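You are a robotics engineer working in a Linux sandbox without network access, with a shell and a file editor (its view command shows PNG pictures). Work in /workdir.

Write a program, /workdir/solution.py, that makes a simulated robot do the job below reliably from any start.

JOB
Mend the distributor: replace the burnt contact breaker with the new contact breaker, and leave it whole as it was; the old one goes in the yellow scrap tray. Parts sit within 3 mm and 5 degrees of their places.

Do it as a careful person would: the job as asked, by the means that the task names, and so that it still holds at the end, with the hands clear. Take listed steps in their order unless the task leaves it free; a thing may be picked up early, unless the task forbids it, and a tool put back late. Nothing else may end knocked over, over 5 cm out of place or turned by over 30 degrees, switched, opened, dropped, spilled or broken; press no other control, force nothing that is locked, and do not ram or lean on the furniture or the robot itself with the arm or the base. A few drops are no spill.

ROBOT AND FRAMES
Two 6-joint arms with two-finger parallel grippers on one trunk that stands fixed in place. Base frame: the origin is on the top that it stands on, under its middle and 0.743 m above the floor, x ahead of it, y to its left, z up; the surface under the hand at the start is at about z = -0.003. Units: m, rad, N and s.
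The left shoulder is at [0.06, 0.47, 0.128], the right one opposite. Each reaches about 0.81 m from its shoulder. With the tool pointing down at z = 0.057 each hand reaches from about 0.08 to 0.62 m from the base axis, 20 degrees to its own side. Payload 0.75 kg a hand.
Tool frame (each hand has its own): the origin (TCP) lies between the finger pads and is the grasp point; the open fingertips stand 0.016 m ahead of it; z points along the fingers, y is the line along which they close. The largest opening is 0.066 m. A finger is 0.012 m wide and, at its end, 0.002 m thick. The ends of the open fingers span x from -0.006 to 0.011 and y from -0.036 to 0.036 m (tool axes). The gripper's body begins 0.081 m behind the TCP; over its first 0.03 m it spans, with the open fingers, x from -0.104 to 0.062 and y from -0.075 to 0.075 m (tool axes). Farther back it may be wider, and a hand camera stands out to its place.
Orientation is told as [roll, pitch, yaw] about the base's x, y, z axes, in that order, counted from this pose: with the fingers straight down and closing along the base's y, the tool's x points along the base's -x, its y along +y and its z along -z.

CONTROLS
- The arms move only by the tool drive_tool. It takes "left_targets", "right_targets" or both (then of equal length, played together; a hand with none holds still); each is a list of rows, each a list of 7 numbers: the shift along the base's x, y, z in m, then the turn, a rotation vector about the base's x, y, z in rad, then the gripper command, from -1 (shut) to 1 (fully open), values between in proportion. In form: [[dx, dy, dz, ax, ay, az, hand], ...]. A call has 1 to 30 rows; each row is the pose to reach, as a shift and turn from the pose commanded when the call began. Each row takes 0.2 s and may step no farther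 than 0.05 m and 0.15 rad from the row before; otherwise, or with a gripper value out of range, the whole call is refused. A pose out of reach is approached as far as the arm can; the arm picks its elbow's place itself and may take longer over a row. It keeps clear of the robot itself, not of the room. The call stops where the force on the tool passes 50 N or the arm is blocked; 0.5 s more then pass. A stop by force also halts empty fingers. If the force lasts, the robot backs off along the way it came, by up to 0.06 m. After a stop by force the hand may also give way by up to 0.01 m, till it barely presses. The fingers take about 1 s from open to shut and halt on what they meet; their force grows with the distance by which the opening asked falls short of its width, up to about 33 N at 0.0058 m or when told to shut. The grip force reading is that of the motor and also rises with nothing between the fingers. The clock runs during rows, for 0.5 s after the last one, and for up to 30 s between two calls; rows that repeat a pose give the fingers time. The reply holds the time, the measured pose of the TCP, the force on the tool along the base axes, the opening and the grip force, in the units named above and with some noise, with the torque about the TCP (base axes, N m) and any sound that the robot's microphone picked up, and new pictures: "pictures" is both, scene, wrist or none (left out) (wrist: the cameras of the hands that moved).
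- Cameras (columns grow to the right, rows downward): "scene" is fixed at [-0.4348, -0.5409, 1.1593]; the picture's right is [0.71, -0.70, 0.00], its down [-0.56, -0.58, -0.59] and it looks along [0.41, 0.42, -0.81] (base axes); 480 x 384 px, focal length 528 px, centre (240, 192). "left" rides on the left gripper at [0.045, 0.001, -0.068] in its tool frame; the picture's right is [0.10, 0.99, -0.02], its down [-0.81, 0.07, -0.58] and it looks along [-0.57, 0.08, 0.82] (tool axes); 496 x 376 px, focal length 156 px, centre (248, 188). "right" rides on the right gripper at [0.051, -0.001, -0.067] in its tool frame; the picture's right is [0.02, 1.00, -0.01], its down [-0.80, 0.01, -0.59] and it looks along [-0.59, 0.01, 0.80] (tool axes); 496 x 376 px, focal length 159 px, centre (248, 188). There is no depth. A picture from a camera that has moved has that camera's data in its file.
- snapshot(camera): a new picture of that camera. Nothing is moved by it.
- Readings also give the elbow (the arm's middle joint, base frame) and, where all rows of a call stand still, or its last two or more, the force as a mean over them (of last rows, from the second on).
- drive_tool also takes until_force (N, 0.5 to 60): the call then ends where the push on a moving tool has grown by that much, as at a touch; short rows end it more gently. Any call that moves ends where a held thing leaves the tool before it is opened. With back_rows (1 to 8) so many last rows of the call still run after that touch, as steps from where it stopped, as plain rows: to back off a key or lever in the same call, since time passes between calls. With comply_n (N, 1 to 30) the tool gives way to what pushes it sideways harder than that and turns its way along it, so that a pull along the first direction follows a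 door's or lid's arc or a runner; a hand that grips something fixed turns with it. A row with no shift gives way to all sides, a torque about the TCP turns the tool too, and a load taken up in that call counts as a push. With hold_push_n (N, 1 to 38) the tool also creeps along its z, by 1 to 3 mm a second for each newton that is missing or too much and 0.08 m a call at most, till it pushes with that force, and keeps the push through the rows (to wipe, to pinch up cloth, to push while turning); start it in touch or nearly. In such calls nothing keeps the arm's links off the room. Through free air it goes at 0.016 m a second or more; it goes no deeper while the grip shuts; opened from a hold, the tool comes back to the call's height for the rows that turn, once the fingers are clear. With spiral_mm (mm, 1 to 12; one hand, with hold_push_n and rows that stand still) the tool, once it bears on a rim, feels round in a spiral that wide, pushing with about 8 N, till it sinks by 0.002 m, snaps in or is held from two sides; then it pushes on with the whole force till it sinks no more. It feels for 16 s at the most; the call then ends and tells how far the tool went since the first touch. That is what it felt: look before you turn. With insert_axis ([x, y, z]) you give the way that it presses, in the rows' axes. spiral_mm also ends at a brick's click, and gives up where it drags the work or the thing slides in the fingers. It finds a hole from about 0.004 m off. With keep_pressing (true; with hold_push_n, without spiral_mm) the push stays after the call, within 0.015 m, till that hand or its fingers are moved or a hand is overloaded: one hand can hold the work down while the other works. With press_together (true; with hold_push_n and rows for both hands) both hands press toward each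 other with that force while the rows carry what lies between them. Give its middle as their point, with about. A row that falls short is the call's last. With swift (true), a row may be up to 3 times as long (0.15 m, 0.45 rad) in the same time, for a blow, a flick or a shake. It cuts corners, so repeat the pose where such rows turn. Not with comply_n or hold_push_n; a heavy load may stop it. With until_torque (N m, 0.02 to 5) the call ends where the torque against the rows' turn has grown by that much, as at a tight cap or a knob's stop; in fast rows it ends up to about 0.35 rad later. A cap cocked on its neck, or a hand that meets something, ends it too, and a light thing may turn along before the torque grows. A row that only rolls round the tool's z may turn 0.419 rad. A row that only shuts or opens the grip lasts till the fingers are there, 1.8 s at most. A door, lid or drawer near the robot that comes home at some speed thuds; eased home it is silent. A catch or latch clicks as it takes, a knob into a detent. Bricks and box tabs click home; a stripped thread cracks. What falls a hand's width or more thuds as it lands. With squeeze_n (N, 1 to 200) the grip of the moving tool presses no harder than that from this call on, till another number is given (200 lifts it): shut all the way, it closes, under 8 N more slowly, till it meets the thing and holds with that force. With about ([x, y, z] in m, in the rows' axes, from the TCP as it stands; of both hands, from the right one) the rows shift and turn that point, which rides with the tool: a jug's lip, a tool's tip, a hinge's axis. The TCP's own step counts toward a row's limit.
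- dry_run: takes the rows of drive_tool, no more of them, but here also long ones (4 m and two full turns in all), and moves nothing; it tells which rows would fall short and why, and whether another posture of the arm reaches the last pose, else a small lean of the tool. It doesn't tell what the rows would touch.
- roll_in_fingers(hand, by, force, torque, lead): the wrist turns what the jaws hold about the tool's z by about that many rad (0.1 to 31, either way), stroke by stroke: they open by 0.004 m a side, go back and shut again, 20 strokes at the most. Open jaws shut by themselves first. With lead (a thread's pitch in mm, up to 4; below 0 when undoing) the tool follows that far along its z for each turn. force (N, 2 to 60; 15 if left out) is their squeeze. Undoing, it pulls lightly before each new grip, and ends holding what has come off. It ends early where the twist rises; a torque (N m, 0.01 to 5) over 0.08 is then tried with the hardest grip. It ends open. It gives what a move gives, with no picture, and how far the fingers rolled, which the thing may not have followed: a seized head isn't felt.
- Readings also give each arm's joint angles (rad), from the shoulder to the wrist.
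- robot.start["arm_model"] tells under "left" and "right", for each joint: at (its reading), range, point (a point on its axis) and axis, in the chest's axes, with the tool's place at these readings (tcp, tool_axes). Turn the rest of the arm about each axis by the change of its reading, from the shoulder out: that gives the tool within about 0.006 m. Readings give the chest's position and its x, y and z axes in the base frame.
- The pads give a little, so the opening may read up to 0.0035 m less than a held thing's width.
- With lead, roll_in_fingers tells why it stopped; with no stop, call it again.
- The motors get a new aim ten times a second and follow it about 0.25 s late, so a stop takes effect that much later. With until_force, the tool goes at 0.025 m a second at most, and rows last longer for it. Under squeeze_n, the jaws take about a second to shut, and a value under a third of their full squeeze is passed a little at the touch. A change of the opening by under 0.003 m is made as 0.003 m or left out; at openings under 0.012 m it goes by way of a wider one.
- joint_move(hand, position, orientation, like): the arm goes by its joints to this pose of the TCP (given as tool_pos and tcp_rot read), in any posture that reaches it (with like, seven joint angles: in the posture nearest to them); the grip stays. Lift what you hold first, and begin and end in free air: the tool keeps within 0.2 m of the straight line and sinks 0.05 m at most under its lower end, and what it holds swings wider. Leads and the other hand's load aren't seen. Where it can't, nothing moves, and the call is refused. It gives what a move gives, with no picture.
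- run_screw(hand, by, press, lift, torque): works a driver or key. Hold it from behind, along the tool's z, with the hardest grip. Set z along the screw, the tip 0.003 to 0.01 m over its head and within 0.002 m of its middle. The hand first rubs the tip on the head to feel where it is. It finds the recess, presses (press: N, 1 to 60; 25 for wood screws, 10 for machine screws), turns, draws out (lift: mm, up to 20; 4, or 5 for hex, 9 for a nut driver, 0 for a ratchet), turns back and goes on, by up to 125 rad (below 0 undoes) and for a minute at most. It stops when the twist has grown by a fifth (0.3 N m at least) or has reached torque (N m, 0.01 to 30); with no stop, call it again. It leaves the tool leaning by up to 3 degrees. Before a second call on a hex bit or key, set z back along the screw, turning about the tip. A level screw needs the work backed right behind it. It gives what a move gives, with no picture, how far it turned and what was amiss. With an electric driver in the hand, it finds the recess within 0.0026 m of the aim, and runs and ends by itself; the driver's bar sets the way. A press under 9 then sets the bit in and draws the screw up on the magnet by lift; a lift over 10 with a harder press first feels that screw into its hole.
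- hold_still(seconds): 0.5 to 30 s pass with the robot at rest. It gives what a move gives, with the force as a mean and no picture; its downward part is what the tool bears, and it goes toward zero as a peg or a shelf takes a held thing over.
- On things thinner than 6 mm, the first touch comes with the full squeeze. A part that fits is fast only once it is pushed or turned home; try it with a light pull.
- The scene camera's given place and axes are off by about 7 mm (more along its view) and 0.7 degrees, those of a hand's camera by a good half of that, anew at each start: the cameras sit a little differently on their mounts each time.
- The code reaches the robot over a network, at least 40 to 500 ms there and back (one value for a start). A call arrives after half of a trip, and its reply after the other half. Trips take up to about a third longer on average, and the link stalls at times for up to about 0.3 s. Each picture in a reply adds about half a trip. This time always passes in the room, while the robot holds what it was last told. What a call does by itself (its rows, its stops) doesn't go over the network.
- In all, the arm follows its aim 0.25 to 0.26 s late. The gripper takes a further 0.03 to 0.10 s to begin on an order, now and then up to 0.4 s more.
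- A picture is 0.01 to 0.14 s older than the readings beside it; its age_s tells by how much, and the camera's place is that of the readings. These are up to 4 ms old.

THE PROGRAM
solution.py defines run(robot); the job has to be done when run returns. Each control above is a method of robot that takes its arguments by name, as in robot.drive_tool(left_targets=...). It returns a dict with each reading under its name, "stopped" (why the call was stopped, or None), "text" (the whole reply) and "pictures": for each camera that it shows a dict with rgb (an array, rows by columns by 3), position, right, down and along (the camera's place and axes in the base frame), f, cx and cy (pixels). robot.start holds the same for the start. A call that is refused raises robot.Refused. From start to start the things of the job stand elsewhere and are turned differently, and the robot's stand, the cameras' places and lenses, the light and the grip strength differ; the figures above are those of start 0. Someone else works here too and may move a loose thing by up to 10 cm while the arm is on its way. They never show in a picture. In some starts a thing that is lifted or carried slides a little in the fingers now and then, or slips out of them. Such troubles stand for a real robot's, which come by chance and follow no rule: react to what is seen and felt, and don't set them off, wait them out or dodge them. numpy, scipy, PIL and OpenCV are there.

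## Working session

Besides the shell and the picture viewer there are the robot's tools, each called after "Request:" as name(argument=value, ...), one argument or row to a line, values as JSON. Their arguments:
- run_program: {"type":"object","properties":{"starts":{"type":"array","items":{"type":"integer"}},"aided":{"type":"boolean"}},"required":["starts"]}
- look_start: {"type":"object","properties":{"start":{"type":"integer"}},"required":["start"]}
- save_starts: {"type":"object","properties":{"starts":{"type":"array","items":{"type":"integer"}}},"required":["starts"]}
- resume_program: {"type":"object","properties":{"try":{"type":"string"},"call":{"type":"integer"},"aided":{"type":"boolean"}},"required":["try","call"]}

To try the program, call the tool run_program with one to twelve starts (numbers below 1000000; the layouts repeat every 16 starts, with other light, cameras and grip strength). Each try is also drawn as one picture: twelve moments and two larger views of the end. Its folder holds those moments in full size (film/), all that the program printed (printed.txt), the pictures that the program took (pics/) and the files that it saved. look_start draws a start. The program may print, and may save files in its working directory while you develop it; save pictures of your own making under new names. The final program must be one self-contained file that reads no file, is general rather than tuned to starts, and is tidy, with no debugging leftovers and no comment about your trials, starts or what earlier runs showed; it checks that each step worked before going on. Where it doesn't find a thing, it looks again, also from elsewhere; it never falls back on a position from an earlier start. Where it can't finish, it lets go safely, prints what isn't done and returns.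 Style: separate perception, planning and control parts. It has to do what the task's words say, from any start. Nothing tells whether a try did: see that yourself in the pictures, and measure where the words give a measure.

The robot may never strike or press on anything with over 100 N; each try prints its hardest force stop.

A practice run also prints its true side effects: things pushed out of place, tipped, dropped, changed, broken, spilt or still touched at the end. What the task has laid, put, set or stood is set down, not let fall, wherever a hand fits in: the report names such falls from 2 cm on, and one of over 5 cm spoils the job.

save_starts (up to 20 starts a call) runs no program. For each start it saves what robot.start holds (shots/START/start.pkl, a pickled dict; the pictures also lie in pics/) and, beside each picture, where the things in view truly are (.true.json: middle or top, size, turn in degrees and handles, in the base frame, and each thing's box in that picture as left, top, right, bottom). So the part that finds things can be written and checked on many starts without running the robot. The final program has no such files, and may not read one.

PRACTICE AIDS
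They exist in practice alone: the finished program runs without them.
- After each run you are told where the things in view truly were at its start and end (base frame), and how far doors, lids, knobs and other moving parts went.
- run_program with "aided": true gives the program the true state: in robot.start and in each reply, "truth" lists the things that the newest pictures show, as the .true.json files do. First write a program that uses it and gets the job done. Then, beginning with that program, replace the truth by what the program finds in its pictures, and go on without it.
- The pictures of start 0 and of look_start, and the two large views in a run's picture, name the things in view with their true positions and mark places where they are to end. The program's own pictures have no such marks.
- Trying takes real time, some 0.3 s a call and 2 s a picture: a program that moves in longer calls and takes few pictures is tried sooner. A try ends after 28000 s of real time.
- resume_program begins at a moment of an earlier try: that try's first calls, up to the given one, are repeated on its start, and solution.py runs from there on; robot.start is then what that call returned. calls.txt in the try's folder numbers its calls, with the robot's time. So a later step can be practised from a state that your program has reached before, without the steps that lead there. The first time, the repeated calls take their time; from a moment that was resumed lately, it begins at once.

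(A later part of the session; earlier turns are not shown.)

Request:
run_program(
  starts=[121,122,123,124,125,126,127,128,129,130,131,132],
  aided=true,
)

```text
start 121: the program ran to its end; ended at 1413 s after 717 calls; force stops 0; side effects: none; picture: runs/036_start121/film.png
truly, at the start (base frame, m): contact breaker middle [0.185, 0.156, 0.004], turned -152.0 degrees; distributor cap middle [0.112, 0.074, 0.125], turned -95.0 degrees; yellow scrap tray top [0.06, -0.13, -0.001], turned 177.0 degrees; distributor leaflet middle [0.325, -0.002, 0.129], turned -94.0 degrees; mainshaft leaflet middle [0.547, 0.037, 0.129], turned 85.0 degrees
truly, at the end (base frame, m): contact breaker middle [0.068, 0.184, 0.001], turned 56.0 degrees; dust shield middle [0.058, 0.268, 0.006], turned -120.0 degrees; rotor arm middle [0.145, 0.208, 0.005], turned -90.0 degrees; distributor cap middle [0.192, 0.288, 0.035], turned -60.0 degrees; burnt contact breaker middle [0.061, -0.128, 0.008], turned 0.0 degrees; yellow scrap tray top [0.06, -0.13, -0.001], turned 177.0 degrees; scrap tray middle [0.06, -0.13, 0.008], turned 177.0 degrees
#115 cap: dropped on purpose; trying again | #546 new breaker: dropped on purpose; trying again | #716 Stopped: no hand gets at the new breaker. Not done: fit the new breaker, put the dust shield back, put the rotor arm back, put the cap back, see that the burnt breaker is still in the tray. calls 717 t 1413 real 1881 s

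start 122: the program ran to its end; ended at 1921 s after 964 calls; force stops 0; side effects: none; picture: runs/036_start122/film.png
truly, at the start (base frame, m): contact breaker middle [0.134, -0.15, 0.005], turned 138.0 degrees; distributor cap middle [0.116, 0.023, 0.126], turned -92.0 degrees; yellow scrap tray top [0.134, -0.244, 0.0], turned -94.0 degrees; distributor leaflet middle [0.318, -0.11, 0.119], turned -99.0 degrees; scrap tray middle [0.134, -0.244, 0.009], turned -94.0 degrees
truly, at the end (base frame, m): distributor cap middle [0.116, 0.023, 0.126], turned -92.0 degrees; burnt contact breaker middle [0.135, -0.242, 0.009], turned -31.0 degrees; yellow scrap tray top [0.135, -0.242, 0.0], turned -94.0 degrees; scrap tray middle [0.135, -0.242, 0.009], turned -94.0 degrees; distributor leaflet middle [0.318, -0.11, 0.119], turned -99.0 degrees
#186 rotor arm: dropped on purpose; trying again | #604 dust shield: dropped on purpose; trying again | #963 The distributor is mended. calls 964 t 1921 real 2029 s

start 123: the program ran to its end; ended at 2007 s after 939 calls; force stops 0; side effects: none; picture: runs/036_start123/film.png
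truly, at the start (base frame, m): contact breaker middle [0.086, -0.093, -0.001], turned 46.0 degrees; distributor cap middle [0.121, 0.077, 0.124], turned -88.0 degrees; yellow scrap tray top [0.162, -0.193, -0.006], turned -92.0 degrees; distributor leaflet middle [0.326, -0.011, 0.129], turned -83.0 degrees; scrap tray middle [0.162, -0.193, 0.003], turned -92.0 degrees; mainshaft leaflet middle [0.557, 0.091, 0.129], turned 92.0 degrees
truly, at the end (base frame, m): dust shield middle [0.121, 0.076, 0.098], turned -84.0 degrees; rotor arm middle [0.077, 0.352, 0.0], turned 162.0 degrees; distributor cap middle [0.12, 0.275, 0.032], turned -89.0 degrees; burnt contact breaker middle [0.162, -0.191, 0.003], turned -30.0 degrees; yellow scrap tray top [0.162, -0.193, -0.006], turned -92.0 degrees; scrap tray middle [0.162, -0.193, 0.003], turned -92.0 degrees
#257 dust shield: dropped on purpose; trying again | #716 rotor arm: dropped on purpose; trying again | #937 Stopped: the rotor arm is nowhere to be seen. Not done: put the rotor arm back, put the cap back, see that the burnt breaker is still in the tray. calls 939 t 2007 real 2263 s

start 124: the program ran to its end; ended at 763 s after 428 calls; force stops 0; side effects: ds points burnt was dropped, not set down; picture: runs/036_start124/film.png
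truly, at the start (base frame, m): contact breaker middle [0.142, 0.019, 0.0], turned -73.0 degrees; distributor cap middle [0.083, 0.066, 0.122], turned -87.0 degrees; yellow scrap tray top [0.077, -0.185, -0.005], turned -117.0 degrees; distributor leaflet middle [0.273, 0.213, 0.116], turned -85.0 degrees; mainshaft leaflet middle [0.529, 0.103, 0.116], turned 75.0 degrees; scrap tray middle [0.077, -0.185, 0.004], turned -117.0 degrees
truly, at the end (base frame, m): contact breaker middle [0.142, 0.019, 0.0], turned -73.0 degrees; dust shield middle [0.016, 0.227, 0.002], turned -91.0 degrees; rotor arm middle [0.127, 0.183, 0.001], turned -151.0 degrees; distributor cap middle [0.1, 0.286, 0.031], turned -91.0 degrees; burnt contact breaker middle [0.068, -0.001, -0.003], turned 10.0 degrees; yellow scrap tray top [0.077, -0.185, -0.005], turned -117.0 degrees; distributor leaflet middle [0.273, 0.213, 0.116], turned -85.0 degrees; scrap tray middle [0.077, -0.185, 0.004], turned -117.0 degrees
#346 burnt breaker: dropped on purpose; trying again | #427 Stopped: no hand gets at the burnt breaker. Not done: put the burnt breaker in the tray, fit the new breaker, put the dust shield back, put the rotor arm back, put the cap back, see that the burnt breaker is still in the tray. calls 428 t 763 real 1176 s

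start 125: the program ran to its end; ended at 1816 s after 1015 calls; force stops 0; side effects: none; picture: runs/036_start125/film.png
truly, at the start (base frame, m): contact breaker middle [0.076, -0.092, 0.001], turned -20.0 degrees; distributor cap middle [0.143, 0.07, 0.122], turned -95.0 degrees; yellow scrap tray top [0.087, -0.174, -0.004], turned 10.0 degrees; distributor leaflet middle [0.369, 0.167, 0.119], turned -93.0 degrees; scrap tray middle [0.087, -0.174, 0.004], turned 10.0 degrees; mainshaft leaflet middle [0.578, 0.032, 0.119], turned 85.0 degrees
truly, at the end (base frame, m): distributor cap middle [0.143, 0.07, 0.122], turned -94.0 degrees; burnt contact breaker middle [0.088, -0.173, 0.005], turned -1.0 degrees; yellow scrap tray top [0.087, -0.174, -0.004], turned 10.0 degrees; distributor leaflet middle [0.369, 0.167, 0.119], turned -93.0 degrees; scrap tray middle [0.087, -0.174, 0.004], turned 10.0 degrees
#114 cap: dropped on purpose; trying again | #749 rotor arm: dropped on purpose; trying again | #1014 The distributor is mended. calls 1015 t 1816 real 1905 s

start 126: the program ran to its end; ended at 2092 s after 1061 calls; force stops 0; side effects: none; picture: runs/036_start126/film.png
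truly, at the start (base frame, m): contact breaker middle [0.07, -0.075, 0.004], turned 112.0 degrees; distributor cap middle [0.123, 0.04, 0.125], turned -91.0 degrees; yellow scrap tray top [0.154, -0.236, -0.001], turned -102.0 degrees; distributor leaflet middle [0.306, 0.073, 0.123], turned -97.0 degrees; scrap tray middle [0.154, -0.236, 0.007], turned -102.0 degrees; mainshaft leaflet middle [0.559, 0.031, 0.123], turned 89.0 degrees
truly, at the end (base frame, m): distributor cap middle [0.123, 0.04, 0.125], turned -92.0 degrees; burnt contact breaker middle [0.154, -0.234, 0.008], turned -29.0 degrees; yellow scrap tray top [0.154, -0.236, -0.001], turned -102.0 degrees; scrap tray middle [0.154, -0.236, 0.007], turned -102.0 degrees; distributor leaflet middle [0.306, 0.073, 0.123], turned -97.0 degrees
#182 rotor arm: dropped on purpose; trying again | #877 cap: dropped on purpose; trying again | #1060 The distributor is mended. calls 1061 t 2092 real 2108 s

start 127: the program ran to its end; ended at 1684 s after 719 calls; force stops 0; side effects: none; picture: runs/036_start127/film.png
truly, at the start (base frame, m): contact breaker middle [0.091, 0.214, 0.007], turned 105.0 degrees; distributor cap middle [0.1, 0.064, 0.129], turned -85.0 degrees; distributor leaflet middle [0.323, 0.048, 0.131], turned -85.0 degrees; mainshaft leaflet middle [0.535, 0.105, 0.131], turned 95.0 degrees
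truly, at the end (base frame, m): contact breaker middle [0.091, 0.214, 0.007], turned 105.0 degrees; dust shield middle [0.035, 0.266, 0.01], turned -90.0 degrees; rotor arm middle [0.156, 0.18, 0.009], turned -91.0 degrees; distributor cap middle [0.136, 0.283, 0.039], turned -61.0 degrees; burnt contact breaker middle [0.077, -0.167, 0.011], turned -1.0 degrees; yellow scrap tray top [0.076, -0.167, 0.002], turned -174.0 degrees; scrap tray middle [0.076, -0.167, 0.011], turned -174.0 degrees; distributor leaflet middle [0.323, 0.048, 0.131], turned -85.0 degrees
ying again | #471 burnt breaker: the burnt breaker is not where it should be; trying again | #717 Stopped: the burnt breaker is nowhere to be seen. Not done: put the burnt breaker in the tray, fit the new breaker, put the dust shield back, put the rotor arm back, put the cap back, see that the burnt breaker is still in the tray. calls 719 t 1684 real 2599 s

start 128: the program ran to its end; ended at 1088 s after 538 calls; force stops 0; side effects: ds points was dropped, not set down; picture: runs/036_start128/film.png
truly, at the start (base frame, m): contact breaker middle [0.006, -0.133, 0.005], turned -175.0 degrees; distributor cap middle [0.114, 0.064, 0.123], turned -89.0 degrees; yellow scrap tray top [0.147, -0.219, 0.001], turned -98.0 degrees; distributor leaflet middle [0.314, 0.116, 0.128], turned -85.0 degrees; scrap tray middle [0.147, -0.219, 0.01], turned -98.0 degrees; mainshaft leaflet middle [0.549, 0.095, 0.128], turned 95.0 degrees
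truly, at the end (base frame, m): contact breaker middle [0.062, 0.051, 0.005], turned -99.0 degrees; dust shield middle [0.034, 0.253, 0.008], turned -90.0 degrees; rotor arm middle [0.152, 0.19, 0.007], turned -60.0 degrees; distributor cap middle [0.127, 0.288, 0.036], turned -60.0 degrees; burnt contact breaker middle [0.147, -0.219, 0.009], turned -30.0 degrees; yellow scrap tray top [0.147, -0.219, 0.001], turned -98.0 degrees; scrap tray middle [0.147, -0.219, 0.01], turned -98.0 degrees; distributor leaflet middle [0.314, 0.116, 0.128], turned -85.0 degrees
#431 new breaker: dropped on purpose; trying again | #535 Stopped: no hand gets at the new breaker. Not done: fit the new breaker, put the dust shield back, put the rotor arm back, put the cap back, see that the burnt breaker is still in the tray. calls 538 t 1088 real 1496 s

start 129: the program ran to its end; ended at 1326 s after 731 calls; force stops 0; side effects: none; picture: runs/036_start129/film.png
truly, at the start (base frame, m): contact breaker middle [0.014, -0.219, 0.002], turned 69.0 degrees; distributor cap middle [0.148, 0.026, 0.132], turned -91.0 degrees; yellow scrap tray top [0.179, -0.251, -0.002], turned -103.0 degrees; scrap tray middle [0.179, -0.251, 0.007], turned -103.0 degrees
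truly, at the end (base frame, m): contact breaker middle [0.092, -0.162, -0.001], turned -56.0 degrees; dust shield middle [0.054, 0.269, 0.005], turned -63.0 degrees; rotor arm middle [0.174, 0.169, 0.004], turned -90.0 degrees; distributor cap middle [0.175, 0.284, 0.036], turned -60.0 degrees; burnt contact breaker middle [0.179, -0.249, 0.007], turned -30.0 degrees; yellow scrap tray top [0.179, -0.251, -0.002], turned -103.0 degrees; scrap tray middle [0.179, -0.251, 0.007], turned -103.0 degrees; distributor leaflet middle [0.359, 0.054, 0.121], turned -87.0 degrees
#263 dust shield: dropped on purpose; trying again | #524 new breaker: dropped on purpose; trying again | #729 Stopped: no hand gets at the new breaker. Not done: fit the new breaker, put the dust shield back, put the rotor arm back, put the cap back, see that the burnt breaker is still in the tray. calls 731 t 1326 real 1840 s

start 130: the program ran to its end; ended at 1641 s after 797 calls; force stops 0; side effects: none; picture: runs/036_start130/film.png
truly, at the start (base frame, m): contact breaker middle [0.016, -0.123, 0.002], turned 135.0 degrees; distributor cap middle [0.137, 0.081, 0.132], turned -85.0 degrees; yellow scrap tray top [0.157, -0.193, -0.002], turned -99.0 degrees; distributor leaflet middle [0.349, 0.066, 0.118], turned -92.0 degrees; scrap tray middle [0.157, -0.193, 0.007], turned -99.0 degrees; mainshaft leaflet middle [0.558, 0.136, 0.118], turned 88.0 degrees
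truly, at the end (base frame, m): contact breaker middle [0.016, -0.123, 0.002], turned 135.0 degrees; dust shield middle [0.137, 0.081, 0.105], turned -85.0 degrees; rotor arm middle [0.137, 0.075, 0.132], turned -85.0 degrees; distributor cap middle [0.151, -0.027, 0.028], turned 106.0 degrees; yellow scrap tray top [0.156, -0.191, -0.002], turned -99.0 degrees; scrap tray middle [0.156, -0.191, 0.007], turned -99.0 degrees; distributor leaflet middle [0.349, 0.066, 0.118], turned -92.0 degrees
where it should; trying again | #787 Stopped: the cap did not get to its place. Not done: take off the cap, take off the rotor arm, take off the dust shield, put the burnt breaker in the tray, fit the new breaker, put the dust shield back, put the rotor arm back, put the cap back, see that the burnt breaker is still in the tray. calls 797 t 1641 real 2245 s

start 131: the program ran to its end; ended at 616 s after 302 calls; force stops 0; side effects: none; picture: runs/036_start131/film.png
truly, at the start (base frame, m): contact breaker middle [0.018, -0.106, 0.007], turned -134.0 degrees; distributor cap middle [0.12, -0.028, 0.134], turned -89.0 degrees; yellow scrap tray top [0.166, -0.285, 0.002], turned -95.0 degrees; scrap tray middle [0.166, -0.285, 0.01], turned -95.0 degrees
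truly, at the end (base frame, m): contact breaker middle [0.018, -0.106, 0.007], turned -134.0 degrees; dust shield middle [0.12, -0.028, 0.108], turned -89.0 degrees; rotor arm middle [0.017, 0.268, 0.008], turned -75.0 degrees; distributor cap middle [0.113, 0.288, 0.04], turned -60.0 degrees; yellow scrap tray top [0.166, -0.285, 0.002], turned -95.0 degrees; scrap tray middle [0.166, -0.285, 0.01], turned -95.0 degrees; distributor leaflet middle [0.305, 0.076, 0.136], turned -86.0 degrees
rm: the left arm fell short; trying again | #300 Stopped: the rotor arm did not get to its place. Not done: take off the rotor arm, take off the dust shield, put the burnt breaker in the tray, fit the new breaker, put the dust shield back, put the rotor arm back, put the cap back, see that the burnt breaker is still in the tray. calls 302 t 616 real 788 s

start 132: the program ran to its end; ended at 2240 s after 1279 calls; force stops 0; side effects: none; picture: runs/036_start132/film.png
truly, at the start (base frame, m): contact breaker middle [0.047, 0.082, 0.01], turned 55.0 degrees; distributor cap middle [0.114, 0.022, 0.147], turned -92.0 degrees; distributor leaflet middle [0.304, 0.024, 0.135], turned -99.0 degrees; mainshaft leaflet middle [0.55, 0.011, 0.135], turned 88.0 degrees; scrap tray middle [0.036, -0.207, 0.012], turned -77.0 degrees
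truly, at the end (base frame, m): distributor cap middle [0.114, 0.022, 0.147], turned -92.0 degrees; burnt contact breaker middle [0.036, -0.206, 0.013], turned 0.0 degrees; yellow scrap tray top [0.036, -0.207, 0.004], turned -77.0 degrees; scrap tray middle [0.036, -0.207, 0.012], turned -77.0 degrees; distributor leaflet middle [0.304, 0.024, 0.135], turned -99.0 degrees
#410 new breaker: dropped on purpose; trying again | #709 new breaker: the grip has given way; trying again | #921 dust shield: dropped on purpose; trying again | #1278 The distributor is mended. calls 1279 t 2240 real 2669 s
```

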